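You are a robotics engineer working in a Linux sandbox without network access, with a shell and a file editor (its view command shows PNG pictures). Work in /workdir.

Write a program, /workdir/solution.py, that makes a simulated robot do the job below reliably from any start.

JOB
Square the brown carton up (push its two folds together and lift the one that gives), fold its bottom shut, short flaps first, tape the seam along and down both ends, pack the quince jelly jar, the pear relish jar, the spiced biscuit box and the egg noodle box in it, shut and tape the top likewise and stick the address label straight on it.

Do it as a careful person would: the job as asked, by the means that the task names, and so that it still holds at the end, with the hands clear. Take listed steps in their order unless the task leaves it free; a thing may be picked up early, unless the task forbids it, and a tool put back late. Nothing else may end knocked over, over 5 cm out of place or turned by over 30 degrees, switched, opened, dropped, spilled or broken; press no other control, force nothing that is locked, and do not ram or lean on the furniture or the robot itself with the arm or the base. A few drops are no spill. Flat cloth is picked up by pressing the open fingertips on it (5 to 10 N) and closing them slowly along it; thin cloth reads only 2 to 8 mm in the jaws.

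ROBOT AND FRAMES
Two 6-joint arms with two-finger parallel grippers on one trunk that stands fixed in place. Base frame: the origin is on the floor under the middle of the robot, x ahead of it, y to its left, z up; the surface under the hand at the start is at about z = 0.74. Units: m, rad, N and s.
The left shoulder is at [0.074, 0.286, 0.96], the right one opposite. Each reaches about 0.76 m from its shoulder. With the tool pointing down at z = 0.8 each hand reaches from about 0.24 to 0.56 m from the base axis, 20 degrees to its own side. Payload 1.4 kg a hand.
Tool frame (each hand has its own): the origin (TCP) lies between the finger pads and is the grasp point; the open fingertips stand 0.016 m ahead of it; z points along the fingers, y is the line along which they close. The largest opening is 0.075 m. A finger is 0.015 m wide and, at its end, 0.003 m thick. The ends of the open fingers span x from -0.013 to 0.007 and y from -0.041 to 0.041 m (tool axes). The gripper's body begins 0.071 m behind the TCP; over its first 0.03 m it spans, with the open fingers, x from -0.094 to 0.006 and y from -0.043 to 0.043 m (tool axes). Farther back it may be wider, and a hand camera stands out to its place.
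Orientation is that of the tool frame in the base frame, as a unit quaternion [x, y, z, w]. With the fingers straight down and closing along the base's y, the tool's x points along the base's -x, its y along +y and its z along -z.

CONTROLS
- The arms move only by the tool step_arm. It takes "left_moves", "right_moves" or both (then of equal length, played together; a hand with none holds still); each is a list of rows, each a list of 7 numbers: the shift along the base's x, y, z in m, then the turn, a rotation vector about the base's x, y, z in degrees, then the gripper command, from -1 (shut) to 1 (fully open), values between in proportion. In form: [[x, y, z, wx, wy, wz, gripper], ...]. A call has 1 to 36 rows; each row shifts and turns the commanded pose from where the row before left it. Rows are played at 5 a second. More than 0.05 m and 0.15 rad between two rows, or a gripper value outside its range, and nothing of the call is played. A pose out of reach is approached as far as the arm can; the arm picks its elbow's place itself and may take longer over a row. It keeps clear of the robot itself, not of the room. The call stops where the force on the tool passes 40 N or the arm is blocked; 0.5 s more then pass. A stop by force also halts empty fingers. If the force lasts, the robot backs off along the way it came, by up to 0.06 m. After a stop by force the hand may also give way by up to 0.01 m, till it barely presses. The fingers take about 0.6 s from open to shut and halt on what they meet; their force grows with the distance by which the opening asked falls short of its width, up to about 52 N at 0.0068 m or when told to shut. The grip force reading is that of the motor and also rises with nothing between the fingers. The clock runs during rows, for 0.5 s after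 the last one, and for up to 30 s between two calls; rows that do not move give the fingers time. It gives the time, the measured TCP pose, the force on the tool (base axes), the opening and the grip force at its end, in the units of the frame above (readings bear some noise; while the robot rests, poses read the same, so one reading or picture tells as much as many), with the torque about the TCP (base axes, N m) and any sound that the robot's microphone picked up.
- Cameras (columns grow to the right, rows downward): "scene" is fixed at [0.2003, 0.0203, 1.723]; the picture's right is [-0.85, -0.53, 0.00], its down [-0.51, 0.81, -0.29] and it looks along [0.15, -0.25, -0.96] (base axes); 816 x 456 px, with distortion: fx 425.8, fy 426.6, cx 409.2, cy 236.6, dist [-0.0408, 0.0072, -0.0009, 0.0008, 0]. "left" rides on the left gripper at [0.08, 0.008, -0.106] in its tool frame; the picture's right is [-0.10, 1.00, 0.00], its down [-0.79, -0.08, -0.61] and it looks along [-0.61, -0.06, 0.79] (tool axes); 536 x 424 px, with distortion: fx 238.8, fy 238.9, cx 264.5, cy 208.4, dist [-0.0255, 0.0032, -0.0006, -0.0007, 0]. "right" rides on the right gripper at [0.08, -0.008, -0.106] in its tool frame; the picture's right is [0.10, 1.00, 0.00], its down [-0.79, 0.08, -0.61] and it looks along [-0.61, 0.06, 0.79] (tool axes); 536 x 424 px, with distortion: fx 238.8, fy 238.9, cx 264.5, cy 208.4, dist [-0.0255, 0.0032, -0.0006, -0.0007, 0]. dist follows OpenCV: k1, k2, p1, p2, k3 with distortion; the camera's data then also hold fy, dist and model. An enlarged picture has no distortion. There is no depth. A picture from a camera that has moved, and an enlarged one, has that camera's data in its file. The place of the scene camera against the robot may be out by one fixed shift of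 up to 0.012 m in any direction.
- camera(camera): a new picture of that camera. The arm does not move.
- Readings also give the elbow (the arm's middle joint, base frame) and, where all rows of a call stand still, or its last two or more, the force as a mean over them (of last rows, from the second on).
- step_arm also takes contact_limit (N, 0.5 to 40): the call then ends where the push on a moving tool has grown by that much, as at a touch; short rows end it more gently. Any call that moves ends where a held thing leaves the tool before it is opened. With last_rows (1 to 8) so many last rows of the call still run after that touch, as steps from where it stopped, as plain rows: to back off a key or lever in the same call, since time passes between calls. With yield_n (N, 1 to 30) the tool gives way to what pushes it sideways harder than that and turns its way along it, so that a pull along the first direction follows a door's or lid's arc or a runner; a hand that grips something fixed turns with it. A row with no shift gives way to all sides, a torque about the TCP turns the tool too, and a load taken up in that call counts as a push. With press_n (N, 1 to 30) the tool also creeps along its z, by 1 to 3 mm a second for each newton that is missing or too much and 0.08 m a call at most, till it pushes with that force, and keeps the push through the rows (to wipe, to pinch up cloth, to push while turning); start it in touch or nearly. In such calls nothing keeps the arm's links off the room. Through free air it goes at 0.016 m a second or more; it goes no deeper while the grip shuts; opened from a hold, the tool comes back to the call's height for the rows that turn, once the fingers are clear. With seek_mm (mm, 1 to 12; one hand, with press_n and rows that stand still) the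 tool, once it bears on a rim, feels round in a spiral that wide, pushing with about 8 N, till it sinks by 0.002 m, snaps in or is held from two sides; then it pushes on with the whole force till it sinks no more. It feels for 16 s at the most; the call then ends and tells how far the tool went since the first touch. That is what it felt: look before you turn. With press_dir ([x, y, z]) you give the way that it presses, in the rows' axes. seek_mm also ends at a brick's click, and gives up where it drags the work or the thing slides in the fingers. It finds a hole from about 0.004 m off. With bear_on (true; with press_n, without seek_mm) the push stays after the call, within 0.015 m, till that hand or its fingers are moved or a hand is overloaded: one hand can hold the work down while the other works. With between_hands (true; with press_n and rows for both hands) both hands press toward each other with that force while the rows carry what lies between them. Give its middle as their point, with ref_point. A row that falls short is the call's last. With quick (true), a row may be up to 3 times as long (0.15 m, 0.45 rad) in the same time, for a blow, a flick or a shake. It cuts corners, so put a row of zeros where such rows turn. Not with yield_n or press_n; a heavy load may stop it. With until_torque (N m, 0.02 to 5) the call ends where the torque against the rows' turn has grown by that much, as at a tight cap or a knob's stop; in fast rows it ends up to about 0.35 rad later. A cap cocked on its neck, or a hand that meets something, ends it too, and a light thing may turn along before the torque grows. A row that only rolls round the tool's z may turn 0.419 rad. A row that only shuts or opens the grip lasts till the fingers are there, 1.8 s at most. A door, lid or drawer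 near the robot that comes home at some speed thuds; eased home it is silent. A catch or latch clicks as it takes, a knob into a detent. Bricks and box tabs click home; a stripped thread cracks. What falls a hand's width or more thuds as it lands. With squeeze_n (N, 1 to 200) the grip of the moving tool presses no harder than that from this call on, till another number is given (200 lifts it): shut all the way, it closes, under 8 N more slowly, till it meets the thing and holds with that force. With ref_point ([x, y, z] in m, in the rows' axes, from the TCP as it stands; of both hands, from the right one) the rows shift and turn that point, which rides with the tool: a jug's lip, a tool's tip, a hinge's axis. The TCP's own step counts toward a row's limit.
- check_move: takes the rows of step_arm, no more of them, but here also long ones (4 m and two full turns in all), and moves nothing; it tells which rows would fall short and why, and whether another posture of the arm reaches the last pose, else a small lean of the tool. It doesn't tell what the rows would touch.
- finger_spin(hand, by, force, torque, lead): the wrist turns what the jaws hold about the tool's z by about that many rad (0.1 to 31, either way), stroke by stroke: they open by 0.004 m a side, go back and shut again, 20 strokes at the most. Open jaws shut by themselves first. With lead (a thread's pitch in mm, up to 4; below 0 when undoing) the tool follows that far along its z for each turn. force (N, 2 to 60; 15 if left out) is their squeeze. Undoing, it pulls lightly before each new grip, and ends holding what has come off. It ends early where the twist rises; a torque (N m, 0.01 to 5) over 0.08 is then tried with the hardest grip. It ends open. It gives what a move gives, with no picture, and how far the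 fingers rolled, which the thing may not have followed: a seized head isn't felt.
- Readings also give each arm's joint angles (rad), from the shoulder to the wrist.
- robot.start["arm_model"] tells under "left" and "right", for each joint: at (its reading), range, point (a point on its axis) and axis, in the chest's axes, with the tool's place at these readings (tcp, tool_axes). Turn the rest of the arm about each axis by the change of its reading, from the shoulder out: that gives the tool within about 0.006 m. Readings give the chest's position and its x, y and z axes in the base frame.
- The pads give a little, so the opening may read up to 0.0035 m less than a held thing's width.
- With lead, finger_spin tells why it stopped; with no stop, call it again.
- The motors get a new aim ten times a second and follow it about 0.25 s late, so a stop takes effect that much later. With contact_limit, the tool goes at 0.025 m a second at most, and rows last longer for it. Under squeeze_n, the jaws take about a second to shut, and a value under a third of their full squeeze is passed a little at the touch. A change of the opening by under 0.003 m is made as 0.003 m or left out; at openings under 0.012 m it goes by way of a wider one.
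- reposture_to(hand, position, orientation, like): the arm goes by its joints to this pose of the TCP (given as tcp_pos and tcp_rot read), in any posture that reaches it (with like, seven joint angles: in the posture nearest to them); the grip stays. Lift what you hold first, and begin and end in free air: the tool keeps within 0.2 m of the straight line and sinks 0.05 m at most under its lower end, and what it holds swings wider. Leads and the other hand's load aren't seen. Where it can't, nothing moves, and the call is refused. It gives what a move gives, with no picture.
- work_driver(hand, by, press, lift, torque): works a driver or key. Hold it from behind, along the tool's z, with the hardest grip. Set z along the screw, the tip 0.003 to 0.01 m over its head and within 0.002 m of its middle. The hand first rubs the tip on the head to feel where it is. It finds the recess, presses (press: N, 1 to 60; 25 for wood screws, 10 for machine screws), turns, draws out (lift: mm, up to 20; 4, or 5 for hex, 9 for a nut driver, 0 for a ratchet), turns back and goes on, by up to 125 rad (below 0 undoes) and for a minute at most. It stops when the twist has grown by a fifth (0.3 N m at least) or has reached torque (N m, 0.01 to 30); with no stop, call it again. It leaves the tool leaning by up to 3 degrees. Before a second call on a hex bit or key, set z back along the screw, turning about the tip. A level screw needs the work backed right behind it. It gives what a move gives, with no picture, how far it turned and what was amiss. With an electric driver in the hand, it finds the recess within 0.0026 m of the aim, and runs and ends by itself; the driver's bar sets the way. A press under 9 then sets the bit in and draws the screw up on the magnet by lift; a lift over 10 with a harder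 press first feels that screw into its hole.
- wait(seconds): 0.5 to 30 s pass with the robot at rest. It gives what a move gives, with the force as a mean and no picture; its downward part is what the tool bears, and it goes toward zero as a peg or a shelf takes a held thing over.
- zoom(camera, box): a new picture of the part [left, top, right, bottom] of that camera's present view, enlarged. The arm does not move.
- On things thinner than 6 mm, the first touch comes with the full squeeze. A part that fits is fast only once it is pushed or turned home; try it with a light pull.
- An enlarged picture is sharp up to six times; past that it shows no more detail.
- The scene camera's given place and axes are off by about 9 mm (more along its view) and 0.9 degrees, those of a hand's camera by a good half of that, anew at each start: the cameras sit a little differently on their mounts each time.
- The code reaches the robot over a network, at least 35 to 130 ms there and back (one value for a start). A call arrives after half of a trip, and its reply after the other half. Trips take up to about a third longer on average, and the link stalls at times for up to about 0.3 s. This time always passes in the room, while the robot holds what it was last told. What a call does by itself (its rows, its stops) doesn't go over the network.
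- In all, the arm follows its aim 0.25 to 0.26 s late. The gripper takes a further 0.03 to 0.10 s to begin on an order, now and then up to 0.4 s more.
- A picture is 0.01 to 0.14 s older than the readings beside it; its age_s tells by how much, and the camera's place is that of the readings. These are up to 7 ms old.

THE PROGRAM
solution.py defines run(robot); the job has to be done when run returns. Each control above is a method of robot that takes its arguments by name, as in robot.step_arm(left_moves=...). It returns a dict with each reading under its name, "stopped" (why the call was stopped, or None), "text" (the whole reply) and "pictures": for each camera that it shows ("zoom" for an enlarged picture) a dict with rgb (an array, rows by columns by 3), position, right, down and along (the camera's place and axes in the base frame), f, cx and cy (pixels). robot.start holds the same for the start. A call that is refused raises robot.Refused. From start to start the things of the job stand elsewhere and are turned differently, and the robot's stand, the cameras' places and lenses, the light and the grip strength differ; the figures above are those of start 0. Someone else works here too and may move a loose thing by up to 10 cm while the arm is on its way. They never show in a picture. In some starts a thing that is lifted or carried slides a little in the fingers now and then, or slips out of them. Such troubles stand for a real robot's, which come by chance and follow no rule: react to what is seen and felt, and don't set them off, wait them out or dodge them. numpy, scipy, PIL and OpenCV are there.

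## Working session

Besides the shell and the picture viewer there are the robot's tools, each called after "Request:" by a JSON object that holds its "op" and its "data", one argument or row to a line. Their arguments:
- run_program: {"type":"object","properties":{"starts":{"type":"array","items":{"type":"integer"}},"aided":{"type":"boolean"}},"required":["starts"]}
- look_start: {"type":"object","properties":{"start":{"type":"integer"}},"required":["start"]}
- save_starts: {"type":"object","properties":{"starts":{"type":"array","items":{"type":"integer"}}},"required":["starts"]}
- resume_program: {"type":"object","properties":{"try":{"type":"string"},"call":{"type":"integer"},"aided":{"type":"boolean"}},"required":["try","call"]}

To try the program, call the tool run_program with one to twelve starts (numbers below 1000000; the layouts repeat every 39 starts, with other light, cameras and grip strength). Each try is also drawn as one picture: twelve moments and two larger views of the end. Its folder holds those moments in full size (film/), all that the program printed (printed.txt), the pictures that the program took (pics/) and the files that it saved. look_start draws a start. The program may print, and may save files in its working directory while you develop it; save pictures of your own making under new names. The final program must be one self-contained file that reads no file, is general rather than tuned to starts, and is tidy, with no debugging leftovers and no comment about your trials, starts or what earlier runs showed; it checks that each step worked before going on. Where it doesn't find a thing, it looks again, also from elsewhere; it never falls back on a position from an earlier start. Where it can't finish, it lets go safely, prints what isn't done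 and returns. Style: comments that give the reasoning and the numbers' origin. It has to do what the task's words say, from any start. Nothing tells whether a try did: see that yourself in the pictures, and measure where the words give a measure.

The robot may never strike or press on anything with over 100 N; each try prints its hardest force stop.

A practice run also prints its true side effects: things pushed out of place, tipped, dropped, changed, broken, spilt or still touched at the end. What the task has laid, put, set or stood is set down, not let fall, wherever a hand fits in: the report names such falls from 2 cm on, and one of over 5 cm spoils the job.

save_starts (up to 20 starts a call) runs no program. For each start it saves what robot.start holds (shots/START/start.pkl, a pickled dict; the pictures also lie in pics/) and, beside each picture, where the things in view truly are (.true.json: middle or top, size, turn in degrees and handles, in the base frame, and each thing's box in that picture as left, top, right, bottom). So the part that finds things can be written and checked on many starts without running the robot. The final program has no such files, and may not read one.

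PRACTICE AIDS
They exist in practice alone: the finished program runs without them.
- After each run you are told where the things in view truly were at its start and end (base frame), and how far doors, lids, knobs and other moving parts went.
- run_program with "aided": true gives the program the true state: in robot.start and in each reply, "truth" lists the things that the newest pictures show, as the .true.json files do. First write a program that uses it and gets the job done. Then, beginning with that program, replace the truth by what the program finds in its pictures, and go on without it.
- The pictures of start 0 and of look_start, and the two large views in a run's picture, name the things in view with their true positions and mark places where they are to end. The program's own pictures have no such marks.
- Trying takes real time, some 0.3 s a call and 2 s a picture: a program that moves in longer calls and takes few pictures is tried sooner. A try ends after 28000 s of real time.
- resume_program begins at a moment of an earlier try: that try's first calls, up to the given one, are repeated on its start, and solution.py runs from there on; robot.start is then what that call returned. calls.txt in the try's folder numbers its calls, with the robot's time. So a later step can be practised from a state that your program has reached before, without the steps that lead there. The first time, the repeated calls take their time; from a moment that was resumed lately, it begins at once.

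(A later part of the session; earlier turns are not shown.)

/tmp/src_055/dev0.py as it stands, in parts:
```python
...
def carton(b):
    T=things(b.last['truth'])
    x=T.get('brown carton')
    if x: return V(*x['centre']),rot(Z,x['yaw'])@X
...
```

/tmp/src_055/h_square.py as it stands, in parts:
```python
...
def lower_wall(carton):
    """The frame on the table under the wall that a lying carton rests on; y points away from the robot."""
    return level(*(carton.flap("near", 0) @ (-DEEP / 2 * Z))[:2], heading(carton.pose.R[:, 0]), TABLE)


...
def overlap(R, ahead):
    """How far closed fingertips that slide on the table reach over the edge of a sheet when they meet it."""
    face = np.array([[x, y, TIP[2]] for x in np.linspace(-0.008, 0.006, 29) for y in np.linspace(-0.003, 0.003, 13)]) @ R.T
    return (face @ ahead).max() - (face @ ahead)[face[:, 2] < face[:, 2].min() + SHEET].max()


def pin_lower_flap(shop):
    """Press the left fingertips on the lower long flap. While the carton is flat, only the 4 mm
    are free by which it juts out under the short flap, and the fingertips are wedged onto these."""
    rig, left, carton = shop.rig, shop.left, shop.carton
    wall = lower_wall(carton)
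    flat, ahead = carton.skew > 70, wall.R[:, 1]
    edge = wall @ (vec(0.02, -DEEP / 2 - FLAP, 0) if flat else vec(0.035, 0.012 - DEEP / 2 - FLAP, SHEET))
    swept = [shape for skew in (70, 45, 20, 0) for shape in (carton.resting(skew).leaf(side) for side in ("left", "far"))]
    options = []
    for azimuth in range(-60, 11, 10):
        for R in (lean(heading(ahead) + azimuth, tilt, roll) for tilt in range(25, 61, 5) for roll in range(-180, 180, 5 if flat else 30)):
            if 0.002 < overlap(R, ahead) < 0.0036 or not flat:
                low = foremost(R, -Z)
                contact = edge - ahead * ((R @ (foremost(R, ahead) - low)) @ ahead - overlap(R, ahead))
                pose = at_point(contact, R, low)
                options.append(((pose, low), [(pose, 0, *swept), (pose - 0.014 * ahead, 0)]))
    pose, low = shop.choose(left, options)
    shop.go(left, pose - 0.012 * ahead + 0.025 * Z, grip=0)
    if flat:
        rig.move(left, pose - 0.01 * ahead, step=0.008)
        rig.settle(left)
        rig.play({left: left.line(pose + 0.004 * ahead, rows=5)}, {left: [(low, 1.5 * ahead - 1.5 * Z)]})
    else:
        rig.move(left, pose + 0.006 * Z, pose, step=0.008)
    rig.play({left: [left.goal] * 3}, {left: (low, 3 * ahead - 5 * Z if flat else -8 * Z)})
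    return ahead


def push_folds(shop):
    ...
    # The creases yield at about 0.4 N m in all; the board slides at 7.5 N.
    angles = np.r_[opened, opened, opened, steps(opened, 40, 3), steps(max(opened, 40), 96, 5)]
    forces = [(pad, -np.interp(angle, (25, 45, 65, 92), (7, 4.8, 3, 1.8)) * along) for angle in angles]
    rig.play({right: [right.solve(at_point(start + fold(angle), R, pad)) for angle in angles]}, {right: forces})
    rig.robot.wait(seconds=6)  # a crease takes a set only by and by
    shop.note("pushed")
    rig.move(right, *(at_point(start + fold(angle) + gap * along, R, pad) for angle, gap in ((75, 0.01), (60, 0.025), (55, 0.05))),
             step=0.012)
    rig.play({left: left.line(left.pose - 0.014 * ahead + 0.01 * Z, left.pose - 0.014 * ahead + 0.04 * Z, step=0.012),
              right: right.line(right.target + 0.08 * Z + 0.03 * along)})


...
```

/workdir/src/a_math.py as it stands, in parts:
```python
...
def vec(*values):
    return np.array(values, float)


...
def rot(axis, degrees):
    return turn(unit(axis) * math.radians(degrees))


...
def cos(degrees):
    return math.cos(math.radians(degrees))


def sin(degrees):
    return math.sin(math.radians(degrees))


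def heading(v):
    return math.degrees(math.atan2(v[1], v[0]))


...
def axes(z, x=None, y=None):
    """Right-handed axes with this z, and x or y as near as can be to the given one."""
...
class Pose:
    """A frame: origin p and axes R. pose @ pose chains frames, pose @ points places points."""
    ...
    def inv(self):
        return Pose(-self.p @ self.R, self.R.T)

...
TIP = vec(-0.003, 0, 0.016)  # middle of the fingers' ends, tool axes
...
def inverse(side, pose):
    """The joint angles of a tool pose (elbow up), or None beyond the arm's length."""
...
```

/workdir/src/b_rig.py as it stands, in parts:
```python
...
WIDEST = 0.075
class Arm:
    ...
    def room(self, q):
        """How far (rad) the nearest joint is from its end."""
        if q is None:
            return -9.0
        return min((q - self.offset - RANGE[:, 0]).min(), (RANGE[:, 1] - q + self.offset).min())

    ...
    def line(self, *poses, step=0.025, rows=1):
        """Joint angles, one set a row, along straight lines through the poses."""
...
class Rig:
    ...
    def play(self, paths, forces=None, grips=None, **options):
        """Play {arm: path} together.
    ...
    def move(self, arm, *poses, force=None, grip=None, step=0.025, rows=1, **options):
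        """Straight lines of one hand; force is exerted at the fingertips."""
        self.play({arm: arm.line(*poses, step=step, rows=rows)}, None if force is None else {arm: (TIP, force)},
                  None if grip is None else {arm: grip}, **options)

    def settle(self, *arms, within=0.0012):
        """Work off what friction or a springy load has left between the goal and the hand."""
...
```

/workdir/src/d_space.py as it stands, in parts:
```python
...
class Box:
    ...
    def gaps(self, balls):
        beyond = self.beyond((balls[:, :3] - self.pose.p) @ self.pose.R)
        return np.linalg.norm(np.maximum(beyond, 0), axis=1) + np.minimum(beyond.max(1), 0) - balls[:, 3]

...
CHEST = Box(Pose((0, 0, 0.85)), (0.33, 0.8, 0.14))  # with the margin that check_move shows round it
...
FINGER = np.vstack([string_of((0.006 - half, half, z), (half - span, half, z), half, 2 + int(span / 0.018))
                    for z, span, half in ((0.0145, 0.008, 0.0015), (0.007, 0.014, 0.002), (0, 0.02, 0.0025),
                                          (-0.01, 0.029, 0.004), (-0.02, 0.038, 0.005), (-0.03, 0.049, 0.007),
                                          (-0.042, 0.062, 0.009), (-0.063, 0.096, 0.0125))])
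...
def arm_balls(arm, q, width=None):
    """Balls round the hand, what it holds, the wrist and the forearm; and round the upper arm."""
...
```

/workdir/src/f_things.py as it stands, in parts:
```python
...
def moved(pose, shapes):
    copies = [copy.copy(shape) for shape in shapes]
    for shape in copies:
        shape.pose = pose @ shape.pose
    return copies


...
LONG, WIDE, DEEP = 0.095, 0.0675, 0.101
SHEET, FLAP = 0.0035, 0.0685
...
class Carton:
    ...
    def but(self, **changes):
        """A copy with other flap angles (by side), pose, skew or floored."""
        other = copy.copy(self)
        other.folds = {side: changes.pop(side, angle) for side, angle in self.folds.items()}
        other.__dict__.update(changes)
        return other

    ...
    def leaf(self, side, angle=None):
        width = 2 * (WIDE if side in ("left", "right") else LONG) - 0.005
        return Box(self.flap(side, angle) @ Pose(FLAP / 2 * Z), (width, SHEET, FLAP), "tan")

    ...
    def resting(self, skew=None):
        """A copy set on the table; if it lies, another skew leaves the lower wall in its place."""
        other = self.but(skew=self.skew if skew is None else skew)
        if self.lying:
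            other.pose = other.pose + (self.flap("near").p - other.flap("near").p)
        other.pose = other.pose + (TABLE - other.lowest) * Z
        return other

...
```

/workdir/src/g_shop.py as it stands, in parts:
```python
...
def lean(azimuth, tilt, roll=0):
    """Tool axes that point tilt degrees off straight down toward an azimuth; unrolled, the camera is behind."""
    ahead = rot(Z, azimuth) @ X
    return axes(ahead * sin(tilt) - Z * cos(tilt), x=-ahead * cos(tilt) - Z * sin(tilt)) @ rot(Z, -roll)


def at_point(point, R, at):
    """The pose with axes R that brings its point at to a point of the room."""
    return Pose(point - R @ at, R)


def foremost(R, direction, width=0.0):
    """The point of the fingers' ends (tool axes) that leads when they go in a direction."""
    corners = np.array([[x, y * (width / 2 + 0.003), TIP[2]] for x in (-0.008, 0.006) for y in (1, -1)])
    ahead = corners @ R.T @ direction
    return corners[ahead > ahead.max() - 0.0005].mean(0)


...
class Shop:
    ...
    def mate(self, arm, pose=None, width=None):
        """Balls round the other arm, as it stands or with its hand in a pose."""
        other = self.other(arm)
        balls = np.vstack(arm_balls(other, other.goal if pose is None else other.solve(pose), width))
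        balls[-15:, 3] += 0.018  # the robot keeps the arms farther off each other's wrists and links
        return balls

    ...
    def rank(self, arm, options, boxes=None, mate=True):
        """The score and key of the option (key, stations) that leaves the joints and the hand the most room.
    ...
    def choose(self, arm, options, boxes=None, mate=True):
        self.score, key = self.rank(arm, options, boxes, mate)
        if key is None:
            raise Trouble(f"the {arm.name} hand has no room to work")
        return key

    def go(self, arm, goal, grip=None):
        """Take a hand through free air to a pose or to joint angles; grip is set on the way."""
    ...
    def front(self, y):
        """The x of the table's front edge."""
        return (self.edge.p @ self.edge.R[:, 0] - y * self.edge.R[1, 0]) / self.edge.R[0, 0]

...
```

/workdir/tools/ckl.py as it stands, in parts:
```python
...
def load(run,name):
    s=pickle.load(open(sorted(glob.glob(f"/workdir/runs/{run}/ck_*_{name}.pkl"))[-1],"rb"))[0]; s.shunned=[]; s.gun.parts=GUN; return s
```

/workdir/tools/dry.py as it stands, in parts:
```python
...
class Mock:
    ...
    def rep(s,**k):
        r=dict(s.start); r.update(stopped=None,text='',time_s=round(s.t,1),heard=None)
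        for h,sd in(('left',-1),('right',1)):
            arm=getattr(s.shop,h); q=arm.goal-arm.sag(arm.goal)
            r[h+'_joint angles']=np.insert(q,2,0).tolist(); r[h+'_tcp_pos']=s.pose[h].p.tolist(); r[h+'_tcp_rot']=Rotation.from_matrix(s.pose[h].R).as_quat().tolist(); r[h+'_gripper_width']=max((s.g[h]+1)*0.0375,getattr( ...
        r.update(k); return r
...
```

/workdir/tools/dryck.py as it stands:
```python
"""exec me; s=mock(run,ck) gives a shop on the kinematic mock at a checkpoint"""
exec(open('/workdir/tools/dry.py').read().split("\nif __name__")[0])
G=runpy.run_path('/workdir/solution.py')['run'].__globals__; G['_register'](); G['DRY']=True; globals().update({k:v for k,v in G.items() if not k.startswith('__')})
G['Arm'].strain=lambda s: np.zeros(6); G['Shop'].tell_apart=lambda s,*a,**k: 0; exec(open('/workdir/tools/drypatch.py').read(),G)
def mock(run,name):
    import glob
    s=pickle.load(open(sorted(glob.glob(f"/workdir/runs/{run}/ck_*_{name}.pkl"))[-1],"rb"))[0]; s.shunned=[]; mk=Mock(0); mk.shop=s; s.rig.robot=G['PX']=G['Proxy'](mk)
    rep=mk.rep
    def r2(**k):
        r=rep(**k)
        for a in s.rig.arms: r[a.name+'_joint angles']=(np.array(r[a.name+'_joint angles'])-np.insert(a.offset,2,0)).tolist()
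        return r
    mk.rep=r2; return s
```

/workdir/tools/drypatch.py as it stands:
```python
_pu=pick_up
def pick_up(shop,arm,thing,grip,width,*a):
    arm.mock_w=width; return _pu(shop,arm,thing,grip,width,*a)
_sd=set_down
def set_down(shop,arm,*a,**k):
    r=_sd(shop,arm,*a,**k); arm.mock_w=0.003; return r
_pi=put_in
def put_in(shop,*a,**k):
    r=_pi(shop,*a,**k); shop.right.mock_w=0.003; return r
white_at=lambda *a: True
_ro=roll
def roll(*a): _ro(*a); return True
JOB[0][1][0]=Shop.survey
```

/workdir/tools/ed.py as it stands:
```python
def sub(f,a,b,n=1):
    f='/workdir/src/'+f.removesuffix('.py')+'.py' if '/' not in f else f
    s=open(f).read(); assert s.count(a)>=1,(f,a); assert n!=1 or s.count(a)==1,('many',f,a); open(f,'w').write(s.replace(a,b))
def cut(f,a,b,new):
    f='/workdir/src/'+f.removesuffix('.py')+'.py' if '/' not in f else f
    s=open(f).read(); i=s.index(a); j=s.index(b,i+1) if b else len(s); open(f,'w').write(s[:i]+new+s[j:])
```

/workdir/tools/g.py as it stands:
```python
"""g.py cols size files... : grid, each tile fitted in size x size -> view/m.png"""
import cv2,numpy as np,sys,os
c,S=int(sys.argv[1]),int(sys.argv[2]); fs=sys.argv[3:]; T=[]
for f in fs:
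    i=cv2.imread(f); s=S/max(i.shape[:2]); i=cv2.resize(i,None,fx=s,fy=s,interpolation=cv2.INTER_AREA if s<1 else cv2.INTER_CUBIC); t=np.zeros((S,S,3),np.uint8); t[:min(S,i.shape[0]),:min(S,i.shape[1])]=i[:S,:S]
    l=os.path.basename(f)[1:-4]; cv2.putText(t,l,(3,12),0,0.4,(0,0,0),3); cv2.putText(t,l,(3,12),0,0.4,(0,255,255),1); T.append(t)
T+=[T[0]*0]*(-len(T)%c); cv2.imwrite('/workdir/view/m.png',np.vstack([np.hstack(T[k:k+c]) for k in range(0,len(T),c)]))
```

```bash
cd /workdir; cat src/f_things.py; ls runs/055_start50/ | head -30; cat /tmp/dry_all.txt
```

```text
# ---------------------------------------------------------------- the things on the table
# Sizes are measured in calibrated pictures. Each thing's frame lies under its middle.

def level(x, y, yaw, z=0.0):
    return Pose((x, y, z), rot(Z, yaw))


def moved(pose, shapes):
    copies = [copy.copy(shape) for shape in shapes]
    for shape in copies:
        shape.pose = pose @ shape.pose
    return copies


def block(size, paint, x=0.0, y=0.0, z=0.0):
    return Box(Pose((x, y, z + size[2] / 2)), size, paint)


def can(radius, height, paint, x=0.0, y=0.0, z=0.0):
    return Can(Pose((x, y, z + height / 2)), radius, height, paint)


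class Thing:
    """A rigid thing standing on a level. It looks the same after a turn by period.

    patch tells how to seek it in a colour map: paints, height, size and the patch's middle."""

    def __init__(self, name, parts, patch, floor=BOARD, period=180, weight=0.0, middle=(0, 0, 0.03)):
        self.name, self.parts, self.patch, self.floor, self.period = name, parts, patch, floor, period
        self.weight, self.middle = weight, vec(*middle)
        self.pose = None

    @property
    def balls(self):
        return np.vstack([part.balls() for part in self.parts if part.half.min() > 0.002])

    @property
    def shapes(self):
        return [] if self.pose is None else moved(self.pose, self.parts)

    @property
    def place(self):
        return vec(*self.pose.p[:2], heading(self.pose.R[:, 0]))

    def model(self, values):
        return moved(level(*values, self.floor), self.parts)

    def fit(self, views, guess, others=(), spread=(0.012, 0.012, 8)):
        return Fit(self.model, guess, spread, views, others, spacing=max(0.005, max(self.patch[2]) / 30))

    def seek(self, views, others=(), near=None, reach=9):
        """The best fit among the places where its colours are, or None."""
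        paints, height, size, *offset = self.patch
        yaws = np.arange(0, 180, 10) if self.period else [0]
        shares = colour_map(views, paints, self.floor + height)
        cells = np.column_stack([MAP.reshape(-1, 2), np.tile((self.floor + height / 2, 0), (shares.size, 1))])
        for shape in others:
            shares[shape.gaps(cells).reshape(shares.shape) < -0.001] = 0
        fits = []
        for x, y, yaw in patches(shares, size, yaws, near, reach):
            for turned in range(0, max(self.period, 1), 180):
                at = level(x, y, yaw + turned) @ -vec(*(offset or (0, 0)), 0)
                fits.append(self.fit(views, (*at[:2], yaw + turned), others))
        fits = [fit for fit in fits if all(shape.gaps(vec(*fit.values[:2], self.floor + height / 2, 0)[None]) > -0.002
                                           for shape in others)]
        return max(fits, key=lambda fit: fit.evidence, default=None)

    def put(self, fit):
        """Of the turns that look alike, it keeps the one nearest to what it had."""
        x, y, yaw = fit.values
        before = yaw if self.pose is None else self.place[2]
        self.pose = level(x, y, before + wrap(yaw - before, self.period) if self.period else 0, self.floor)


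def jar():
    return Thing("a jar", [can(0.0245, 0.052, "jar"), can(0.0232, 0.0095, "lid", z=0.0585)],
                 (("jar", "red"), 0.047, (0.045, 0.045)), period=0, weight=1.6)


def packet(name, size, paint):
    return Thing(name, [block(size, paint)], ((paint,), size[2] - 0.011, size[:2]), weight=0.8)


def slab(name, size):
    return Thing(name, [block(size, "tan")], (("not table",), size[2], size[:2]), floor=TABLE)


# The tape gun lies on its side; x runs along its handle toward the roller.
ROLLER = vec(0.1425, -0.052, 0.029)
HUB = (0.03, 0.01)
GUN = [block((0.12, 0.024, 0.028), "blue", -0.094, -0.0175, 0.015), can(0.0535, 0.047, "glossy orange", *HUB, 0.005),
       can(0.036, 0.002, "glossy blue", *HUB, 0.052), can(0.01, 0.051, "black", *ROLLER[:2], 0.003),
       block((0.05, 0.04, 0.047), None, 0.12, -0.018, 0.005)]

# The label lies on its feeder and overhangs it toward -x.
LABEL = vec(0.114, 0.076, 0.0002)
FEEDER = [block((0.1065, 0.118, 0.073), "black", 0.031), block(LABEL, "white", z=0.0745)]

# The instruction card is a tent of two sheets, with its origin under the middle of its front edge.
CARD = [Box(Pose((0.0965 + 0.048 * side, 0, 0.1325), rot(Y, -20 * side)), (0.003, 0.44, 0.282)) for side in (-1, 1)]

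# The carton: half its length and half its width between the creases, and its walls' height.
LONG, WIDE, DEEP = 0.095, 0.0675, 0.101
SHEET, FLAP = 0.0035, 0.0685
SIDES = "left", "right", "near", "far"


class Carton:
    """Its pose lies in the middle of the rim that is worked on, with x along the long walls to
    the right and z out of that end. skew (degrees) shifts the far wall to the right. folds are
    that end's flap angles, from 0 (open) to 90 (shut); floored says that the other end is shut."""

    def __init__(self, pose, skew=0.0, floored=False):
        self.pose, self.skew, self.floored = pose, skew, floored
        self.folds = dict.fromkeys(SIDES, 0.0)

    def but(self, **changes):
        """A copy with other flap angles (by side), pose, skew or floored."""
        other = copy.copy(self)
        other.folds = {side: changes.pop(side, angle) for side, angle in self.folds.items()}
        other.__dict__.update(changes)
        return other

    @property
    def across(self):
        """The direction of the short walls in its own axes."""
        return vec(sin(self.skew), cos(self.skew), 0)

    def flap(self, side, angle=None):
        """A flap's frame: on its crease, with y out of its outer face and z along it."""
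        angle = self.folds[side] if angle is None else angle
        sign = 1 if side in ("right", "far") else -1
        if side in ("left", "right"):
            # The short flaps are creased lower by the sheet's thickness, to lie under the long ones.
            middle, out = sign * LONG * X - 0.004 * Z, sign * cross(self.across, Z)
        else:
            middle, out = sign * WIDE * self.across, sign * Y
        along, out_now = Z * cos(angle) - out * sin(angle), out * cos(angle) + Z * sin(angle)
        return self.pose @ Pose(middle + out * SHEET / 2, np.column_stack([cross(out_now, along), out_now, along]))

    def leaf(self, side, angle=None):
        width = 2 * (WIDE if side in ("left", "right") else LONG) - 0.005
        return Box(self.flap(side, angle) @ Pose(FLAP / 2 * Z), (width, SHEET, FLAP), "tan")

    @property
    def walls(self):
        """The walls with what is at the other end: open flaps or the floor."""
        shapes = []
        for side in SIDES:
            crease = self.flap(side, 0)
            width, height = (2 * WIDE, DEEP - 0.008) if side in ("left", "right") else (2 * LONG, DEEP)
            shapes.append(Box(crease @ Pose(-height / 2 * Z), (width, SHEET, height), "tan"))
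            if not self.floored:
                shapes.append(Box(crease @ Pose(-(height + FLAP / 2) * Z), (width - 0.005, SHEET, FLAP), "tan"))
        if self.floored:
            shapes.append(Box(self.pose @ Pose((0.002 - DEEP) * Z), (2 * LONG + SHEET, 2 * WIDE + SHEET, 0.008), "tan"))
        return shapes

    def without(self, *sides):
        return self.walls + [self.leaf(side) for side in SIDES if side not in sides]

    @property
    def shapes(self):
        return self.without()

    @property
    def lying(self):
        return self.pose.R[2, 2] < 0.5

    @property
    def lowest(self):
        return min(shape.corners()[:, 2].min() for shape in self.walls)

    def resting(self, skew=None):
        """A copy set on the table; if it lies, another skew leaves the lower wall in its place."""
        other = self.but(skew=self.skew if skew is None else skew)
        if self.lying:
            other.pose = other.pose + (self.flap("near").p - other.flap("near").p)
        other.pose = other.pose + (TABLE - other.lowest) * Z
        return other

    def varied(self, x, y, yaw, skew, *folds):
        """A copy shifted, turned about the upright, skewed and folded by so much more."""
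        pose = self.pose.turned(rot(Z, yaw), self.pose @ (-DEEP / 2 * Z)) + (x, y, 0)
        other = self.but(pose=pose, **{side: self.folds[side] + more for side, more in zip(SIDES, folds)})
        return other.resting(self.skew + skew)
calls.txt
ck_0036_64.3_survey.pkl
ck_0078_139.2_open_carton.pkl
ck_0096_154.6_clear_hands.pkl
film
film.png
k0039_fit.jpg
k0046_fit.jpg
k0049_fit.jpg
k0056_fit.jpg
k0061_fit.jpg
k0063_trouble.jpg
k0066_trouble.jpg
k0069_trouble.jpg
k0072_trouble.jpg
k0075_trouble.jpg
k0078_trouble.jpg
k0081_trouble.jpg
k0084_trouble.jpg
k0087_trouble.jpg
k0090_trouble.jpg
k0093_trouble.jpg
k0096_trouble.jpg
log.txt
pics
printed.txt
solution.py
```

View /workdir/shots/11/pics/000_scene.png

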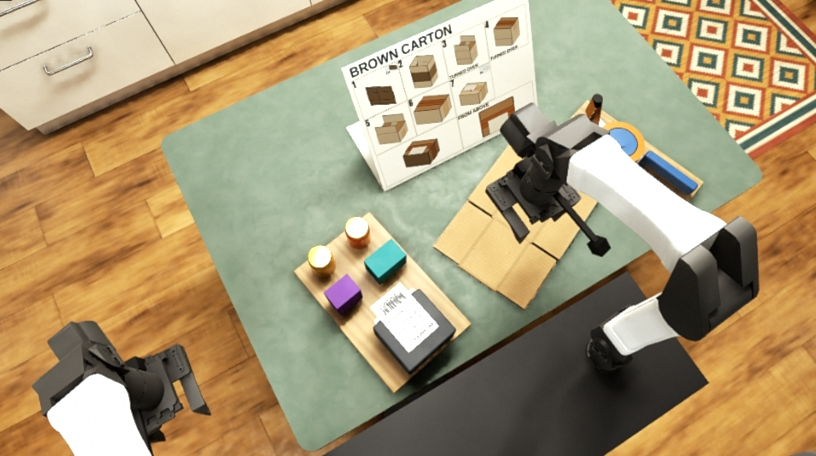

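```bash
cd /workdir; export OMP_NUM_THREADS=1; cat > /tmp/t3.py <<'EOF'
exec(open('/workdir/tools/dryck.py').read())
Mock.reposture_to=lambda s,**k: s.rep()
s=mock('055_start50','clear_hands')
c0=s.carton
print('card',s.card.pose.p,heading(s.card.pose.R[:,0]),'front',s.front(-0.2), s.left.offset)
left,right=s.left,s.right
for dx in (0,0.008,0.016,0.024,0.035):
    wall=lower_wall(c0); carton=c0.but(pose=c0.pose+dx*wall.R[:,1]); wall=lower_wall(carton); ahead=wall.R[:,1]; along=wall.R[:,0]
    corners = s.card.pose.inv() @ (wall @ [(x, DEEP / 2 + FLAP, 0) for x in (-LONG, LONG + 2 * WIDE)])
    edge = wall @ (vec(0.02, -DEEP / 2 - FLAP, 0))
    swept = [shape for skew in (70, 45, 20, 0) for shape in (carton.resting(skew).leaf(side) for side in ("left", "far"))]
    options = []
    for azimuth in range(-60, 11, 10):
        for R in (lean(heading(ahead) + azimuth, tilt, roll) for tilt in range(25, 61, 5) for roll in range(-180, 180, 5)):
            if 0.002 < overlap(R, ahead) < 0.0036:
                low = foremost(R, -Z)
                contact = edge - ahead * ((R @ (foremost(R, ahead) - low)) @ ahead - overlap(R, ahead))
                pose = at_point(contact, R, low)
                options.append(((azimuth,pose), [(pose, 0, *swept), (pose - 0.014 * ahead, 0)]))
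    out=[round(s.rank(left,options,None,False)[0],2)]
    for ft in (0,10,20,30):
        R = rot(along, ft) @ axes(-Z * cos(28) - along * sin(28), x=-ahead)
        p=at_point(wall@vec(LONG+2*WIDE,-0.015,0.005),R,vec(0,WIDEST/2*np.sign(R[:,1]@along),0.016))
        try: out.append(round(s.rank(left,options,None,[s.mate(left,p,WIDEST)])[0],2))
        except Trouble: out.append(None)
    print(dx,wall.p.round(3),corners[:,0].round(3),out)
EOF
python3 /tmp/t3.py; cat /tmp/dry_all.txt
```

```text
card [ 0.6   -0.325  0.74 ] 2.0 front 0.18910577270735096 [-0.0502  0.008  -0.0067  0.048  -0.0199 -0.0221]
0 [ 0.428 -0.186  0.74 ] [-0.069 -0.005] [-0.6, -0.6, -0.6, -0.6, -0.6]
0.008 [ 0.436 -0.184  0.74 ] [-0.061  0.003] [-0.6, -0.6, -0.6, -0.6, -0.6]
0.016 [ 0.444 -0.182  0.74 ] [-0.054  0.011] [-0.6, -0.6, -0.6, -0.6, -0.6]
0.024 [ 0.451 -0.18   0.74 ] [-0.046  0.019] [np.float64(-0.25), np.float64(-0.25), np.float64(-0.25), np.float64(-0.25), np.float64(-0.25)]
0.035 [ 0.462 -0.178  0.74 ] [-0.035  0.03 ] [np.float64(0.19), None, np.float64(0.19), np.float64(0.19), np.float64(0.19)]
```

```bash
cd /workdir; export OMP_NUM_THREADS=1; cat > /tmp/t3.py <<'EOF'
exec(open('/workdir/tools/dryck.py').read())
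Mock.reposture_to=lambda s,**k: s.rep()
s=mock('055_start50','clear_hands')
c0=s.carton
left,right=s.left,s.right
for dx in (0.0,0.012,0.024):
  for ex in (0.03,0.0):
    wall=lower_wall(c0); carton=c0.but(pose=c0.pose+dx*wall.R[:,1]); wall=lower_wall(carton); ahead=wall.R[:,1]; along=wall.R[:,0]
    edge = wall @ (vec(ex, -DEEP / 2 - FLAP, 0))
    swept = [shape for skew in (70, 45, 20, 0) for shape in (carton.resting(skew).leaf(side) for side in ("left", "far"))]
    res=[]
    for azimuth in range(-80, 11, 10):
      for tilt in range(20,71,5):
        for roll in range(-180,180,5):
            R=lean(heading(ahead) + azimuth, tilt, roll)
            if 0.0018 < overlap(R, ahead) < 0.0036:
                low = foremost(R, -Z)
                contact = edge - ahead * ((R @ (foremost(R, ahead) - low)) @ ahead - overlap(R, ahead))
                pose = at_point(contact, R, low)
                q=inverse(left.side,pose)
                if left.room(q)<0.02: continue
                balls,upper=arm_balls(left,q,0)
                ch=CHEST.gaps(arm_balls(left,q-left.offset,0)[0]).min()
                behind = np.ones(len(balls)); behind[:2 * len(FINGER)] = np.tile(TIP[2] - FINGER[:, 2], 2)
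                sw=min(b.gaps(balls)[behind>0.02].min() for b in swept)
                rm=min(b.gaps(balls).min() for b in s.room())
                res.append((round(min(ch-0.008,sw,rm),4),azimuth,tilt,roll,round(left.room(q),2),'chest',round(ch,4),'swept',round(sw,4),'room',round(rm,4),round(overlap(R,ahead),4)))
    res.sort(reverse=True); print(dx,ex); [print('   ',*r) for r in res[:4]]
EOF
python3 /tmp/t3.py; cat /tmp/dry_all.txt
```

```text
0.0 0.03
    -0.011 -50 45 -20 0.81 chest -0.003 swept -0.0077 room 0.0248 0.0018
    -0.0119 -40 40 -30 0.43 chest -0.0039 swept -0.0051 room 0.0419 0.0021
    -0.0121 -40 40 -25 0.46 chest -0.0041 swept -0.0107 room 0.0442 0.0029
    -0.0131 -40 35 -30 0.14 chest 0.0058 swept -0.0131 room 0.0421 0.0023
0.0 0.0
    -0.0131 -40 35 -30 0.61 chest 0.0002 swept -0.0131 room 0.0227 0.0023
    -0.0136 -30 35 -40 0.32 chest -0.0056 swept -0.0075 room 0.0334 0.0026
    -0.0137 -50 45 -15 1.06 chest -0.0057 swept -0.0134 room 0.0222 0.0025
    -0.0139 -50 35 -15 0.79 chest 0.0017 swept -0.0139 room 0.0189 0.0029
0.012 0.03
    -0.0051 -40 40 -30 0.42 chest 0.0075 swept -0.0051 room 0.0344 0.0021
    -0.0071 -50 20 -150 0.03 chest 0.0023 swept -0.0071 room 0.066 0.0023
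    -0.0077 -50 45 -20 0.81 chest 0.0054 swept -0.0077 room 0.0187 0.0018
    -0.0086 -50 20 -145 0.12 chest 0.0014 swept -0.0086 room 0.0714 0.0019
0.012 0.0
    -0.0062 -40 40 -30 0.75 chest 0.0018 swept -0.0051 room 0.0139 0.0021
    -0.0075 -30 35 -40 0.32 chest 0.0063 swept -0.0075 room 0.0236 0.0026
    -0.0077 -50 45 -20 1.04 chest 0.0015 swept -0.0077 room 0.0037 0.0018
    -0.0107 -40 40 -25 0.77 chest 0.0023 swept -0.0107 room 0.0206 0.0029
0.024 0.03
    -0.0019 -40 45 -25 0.62 chest 0.0093 swept -0.0019 room 0.0222 0.0025
    -0.0039 -30 45 -30 0.3 chest 0.0041 swept 0.0018 room 0.0338 0.0034
    -0.0039 -30 20 -170 0.03 chest 0.005 swept -0.0039 room 0.067 0.0036
    -0.005 -40 20 -160 0.02 chest 0.009 swept -0.005 room 0.0653 0.0031
0.024 0.0
    -0.0025 -30 40 -40 0.5 chest 0.0055 swept 0.0023 room 0.0163 0.0022
    -0.003 -30 40 -35 0.52 chest 0.0079 swept -0.003 room 0.0224 0.0031
    -0.0036 -40 45 -25 0.89 chest 0.0044 swept -0.0019 room 0.0114 0.0025
    -0.0051 -40 40 -30 0.75 chest 0.0132 swept -0.0051 room 0.0038 0.0021
```

```bash
cd /workdir; python3 -c "
import json
d=json.load(open('shots/11/pics/000_scene.true.json'))
print(json.dumps(d)[:2500])"; cat /tmp/dry_all.txt; ps aux | grep dry.py | head -3
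```

```text
{"time_s": 0.0, "things": [{"name": "brown carton", "centre": [0.353, -0.291, 0.742], "size": [0.19, 0.101, 0.004], "yaw": -66.0, "tilt": 0, "foot_top_z": [0.74, 0.743], "box": [457, 218, 531, 293]}, {"name": "quince jelly jar", "centre": [0.517, -0.029, 0.782], "size": [0.051, 0.051, 0.068], "yaw": 101.0, "tilt": 0, "foot_top_z": [0.748, 0.816], "box": [345, 217, 371, 249]}, {"name": "brown carton inside", "top": [0.312, -0.309, 0.811], "size": [0.178, 0.123], "yaw": -66.0}, {"name": "pear relish jar", "centre": [0.499, 0.065, 0.782], "size": [0.051, 0.051, 0.068], "yaw": 101.0, "tilt": 0, "foot_top_z": [0.748, 0.816], "box": [308, 245, 336, 278]}, {"name": "spiced biscuit box", "centre": [0.435, -0.05, 0.776], "size": [0.075, 0.048, 0.056], "yaw": 101.0, "tilt": 0, "foot_top_z": [0.748, 0.804], "box": [364, 238, 407, 285]}, {"name": "egg noodle box", "centre": [0.413, 0.058, 0.781], "size": [0.06, 0.044, 0.066], "yaw": 101.0, "tilt": 0, "foot_top_z": [0.748, 0.814], "box": [324, 273, 363, 315]}, {"name": "address label", "centre": [0.307, -0.021, 0.823], "size": [0.076, 0.114, 0.0], "yaw": 101.0, "tilt": 0, "foot_top_z": [0.822, 0.824], "box": [370, 283, 439, 353]}, {"name": "brown carton left bottom flap", "centre": [0.267, -0.299, 0.748], "handles": [[0.252, -0.329, 0.749]], "moves": "turns", "axis": [0.4, -0.91, 0.03], "pivot": [0.299, -0.285, 0.748], "now": 0.0, "shut_open": [90.0, 0.0], "box": [496, 243, 556, 309]}, {"name": "brown carton left wall", "centre": [0.342, -0.266, 0.748], "moves": "turns", "axis": [-0.92, -0.4, 0.0], "pivot": [0.369, -0.328, 0.749], "now": 2.0, "shut_open": [90.0, 0.0], "box": [459, 218, 530, 291]}, {"name": "brown carton front bottom flap", "centre": [0.275, -0.326, 0.742], "handles": [[0.239, -0.308, 0.742]], "moves": "turns",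 "axis": [-0.4, 0.92, 0.0], "pivot": [0.306, -0.312, 0.742], "now": 0.0, "shut_open": [90.0, 0.0], "box": [498, 243, 559, 311]}, {"name": "brown carton left top flap", "centre": [0.416, -0.233, 0.748], "handles": [[0.44, -0.223, 0.748]], "moves": "turns", "axis": [-0.4, 0.91, -0.03], "pivot": [0.384, -0.247, 0.748], "now": 0.0, "shut_open": [90.0, 0.0], "box": [434, 202, 493, 265]}, {"name": "brown carton front top flap", "centre": [0.431, -0.257, 0.742], "handles": [[0.454, -0.247, 0.742]], "moves": "turns", "axis": [0.4, -0.92, 0.0], "pivot": [0.399, -0.271, 0.742], "now": 0.0, "shut_open": [90.0, 0.0], "box": [432, 200, 492, 264]}, {"name": "brown carton back bottom flap", "centre": [0.329, -0.
agent    15779  0.0  0.0   7696  3196 ?        S    06:14   0:00 timeout 1500 python3 tools/dry.py 0 1 2 3 4 5 6 7 8 9 10 11 12 13 14 15 16 17 18 19 20 21 22 23 24 25 26 27 28 29 30 31 32 33 34 35 36 37 38
```

```bash
cd /workdir; ls runs/055_start50/film runs/055_start50/pics | tail -32; python3 tools/g.py 2 800 runs/055_start50/k0056_fit.jpg runs/055_start50/k0063_trouble.jpg
```

```text
068_zoom.json
068_zoom.png
069_right.json
069_right.png
074_zoom.json
074_zoom.png
075_right.json
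075_right.png
078_zoom.json
078_zoom.png
081_zoom.json
081_zoom.png
084_zoom.json
084_zoom.png
088_zoom.json
088_zoom.png
091_zoom.json
091_zoom.png
094_zoom.json
094_zoom.png
098_zoom.json
098_zoom.png
101_zoom.json
101_zoom.png
104_zoom.json
104_zoom.png
108_zoom.json
108_zoom.png
111_zoom.json
111_zoom.png
114_zoom.json
114_zoom.png
```

View /workdir/view/m.png

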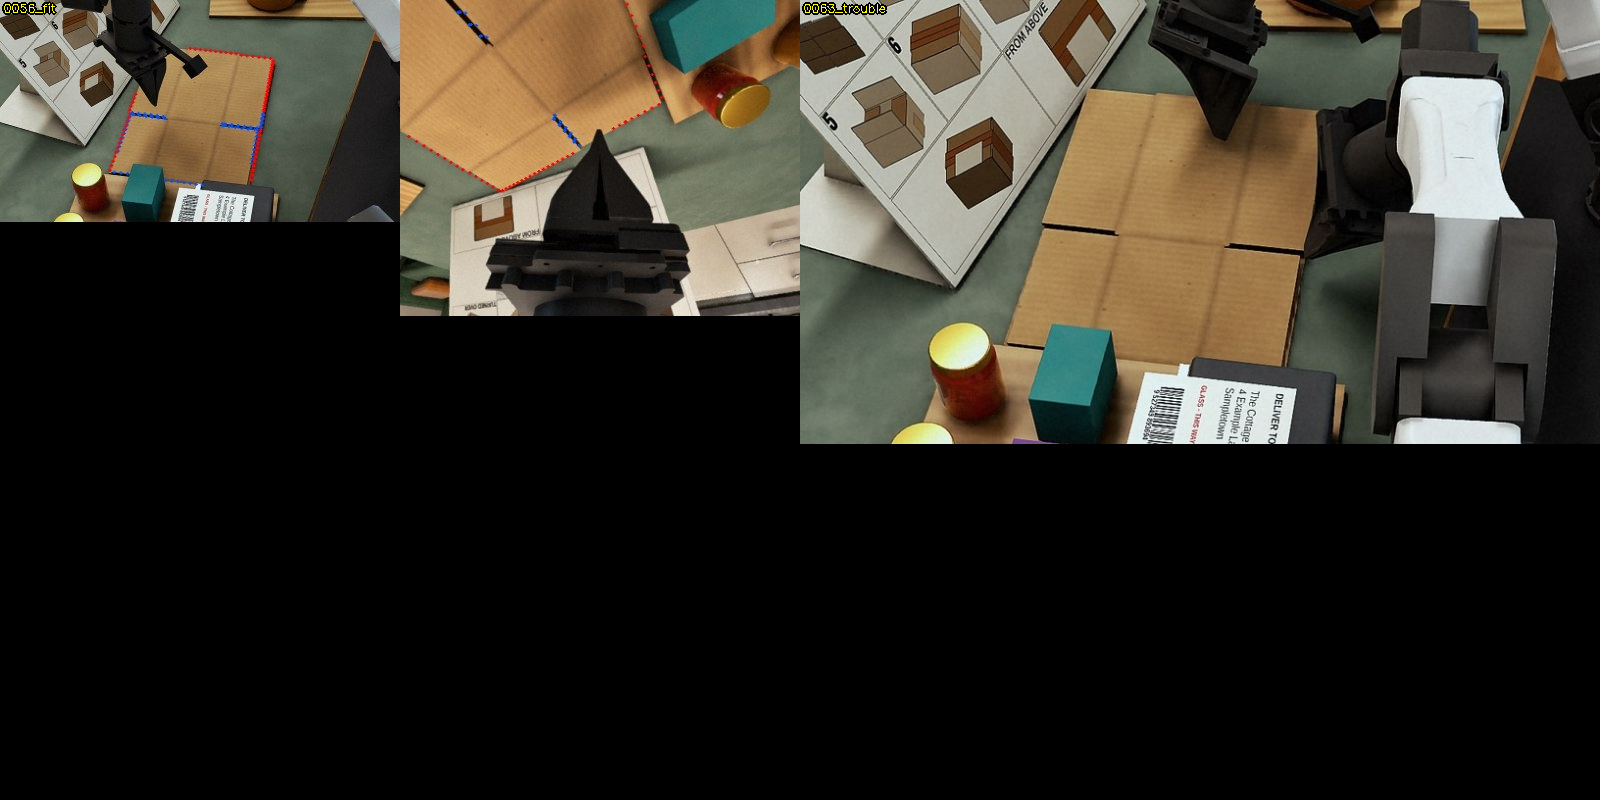

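```bash
cd /workdir; export OMP_NUM_THREADS=1; cat > /tmp/e.py <<'EOF'
exec(open('/workdir/tools/ed.py').read())
cut('h_square','    options = []\n    for azimuth in range(-60, 11, 10):','    rig.play({left: [left.goal] * 3}','''    holds = []
    for azimuth in range(-60, 11, 10):
        for R in (lean(heading(ahead) + azimuth, tilt, roll) for tilt in range(25, 61, 5) for roll in range(-180, 180, 5 if flat else 30)):
            if 0.002 < overlap(R, ahead) < 0.0036 or not flat:
                low = foremost(R, -Z)
                contact = edge - ahead * ((R @ (foremost(R, ahead) - low)) @ ahead - overlap(R, ahead))
                # Short of the edge the hand stands more upright, so that the wrist comes no nearer to the body.
                holds.append((at_point(contact, R, low), at_point(contact - 0.011 * ahead, rot(wall.R[:, 0], -3) @ R, low), low))
    # Where the room is tight, the rising flaps may brush the hand: they give way at their creases.
    for brush in (0, 0.006, 0.012, 0.018):
        flaps = moved(Pose(brush * ahead), swept)
        options = [(hold, [(hold[0], 0, *flaps), (hold[1], 0)]) for hold in holds]
        if shop.rank(left, options)[0] > 0:
            break
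    pose, short, low = shop.choose(left, options)
    shop.go(left, short + 0.025 * Z, grip=0)
    if flat:
        rig.move(left, short, step=0.008)
        rig.settle(left)
        rig.play({left: left.line(pose + 0.004 * ahead, rows=5)}, {left: [(low, 1.5 * ahead - 1.5 * Z)]})
    else:
        rig.move(left, pose + 0.006 * Z, pose, step=0.008)
''')
sub('h_square','''-8 * Z)})
    return ahead
''','''-8 * Z)})
    return short
''')
sub('h_square','    pin_lower_flap(shop)\n','    short = pin_lower_flap(shop)\n')
sub('h_square','left.line(left.pose - 0.014 * ahead + 0.01 * Z, left.pose - 0.014 * ahead + 0.04 * Z, step=0.012)','left.line(short + 0.01 * Z, short + 0.04 * Z, step=0.012)')
EOF
cat tools/ed.py; python3 /tmp/e.py; sed -n 56,92p src/h_square.py; cat /tmp/dry_all.txt
```

```text
def sub(f,a,b,n=1):
    f='/workdir/src/'+f.removesuffix('.py')+'.py' if '/' not in f else f
    s=open(f).read(); assert s.count(a)>=1,(f,a); assert n!=1 or s.count(a)==1,('many',f,a); open(f,'w').write(s.replace(a,b))
def cut(f,a,b,new):
    f='/workdir/src/'+f.removesuffix('.py')+'.py' if '/' not in f else f
    s=open(f).read(); i=s.index(a); j=s.index(b,i+1) if b else len(s); open(f,'w').write(s[:i]+new+s[j:])
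    return (face @ ahead).max() - (face @ ahead)[face[:, 2] < face[:, 2].min() + SHEET].max()


def pin_lower_flap(shop):
    """Press the left fingertips on the lower long flap. While the carton is flat, only the 4 mm
    are free by which it juts out under the short flap, and the fingertips are wedged onto these."""
    rig, left, carton = shop.rig, shop.left, shop.carton
    wall = lower_wall(carton)
    flat, ahead = carton.skew > 70, wall.R[:, 1]
    edge = wall @ (vec(0.02, -DEEP / 2 - FLAP, 0) if flat else vec(0.035, 0.012 - DEEP / 2 - FLAP, SHEET))
    swept = [shape for skew in (70, 45, 20, 0) for shape in (carton.resting(skew).leaf(side) for side in ("left", "far"))]
    holds = []
    for azimuth in range(-60, 11, 10):
        for R in (lean(heading(ahead) + azimuth, tilt, roll) for tilt in range(25, 61, 5) for roll in range(-180, 180, 5 if flat else 30)):
            if 0.002 < overlap(R, ahead) < 0.0036 or not flat:
                low = foremost(R, -Z)
                contact = edge - ahead * ((R @ (foremost(R, ahead) - low)) @ ahead - overlap(R, ahead))
                # Short of the edge the hand stands more upright, so that the wrist comes no nearer to the body.
                holds.append((at_point(contact, R, low), at_point(contact - 0.011 * ahead, rot(wall.R[:, 0], -3) @ R, low), low))
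    # Where the room is tight, the rising flaps may brush the hand: they give way at their creases.
    for brush in (0, 0.006, 0.012, 0.018):
        flaps = moved(Pose(brush * ahead), swept)
        options = [(hold, [(hold[0], 0, *flaps), (hold[1], 0)]) for hold in holds]
        if shop.rank(left, options)[0] > 0:
            break
    pose, short, low = shop.choose(left, options)
    shop.go(left, short + 0.025 * Z, grip=0)
    if flat:
        rig.move(left, short, step=0.008)
        rig.settle(left)
        rig.play({left: left.line(pose + 0.004 * ahead, rows=5)}, {left: [(low, 1.5 * ahead - 1.5 * Z)]})
    else:
        rig.move(left, pose + 0.006 * Z, pose, step=0.008)
    rig.play({left: [left.goal] * 3}, {left: (low, 3 * ahead - 5 * Z if flat else -8 * Z)})
    return short
```

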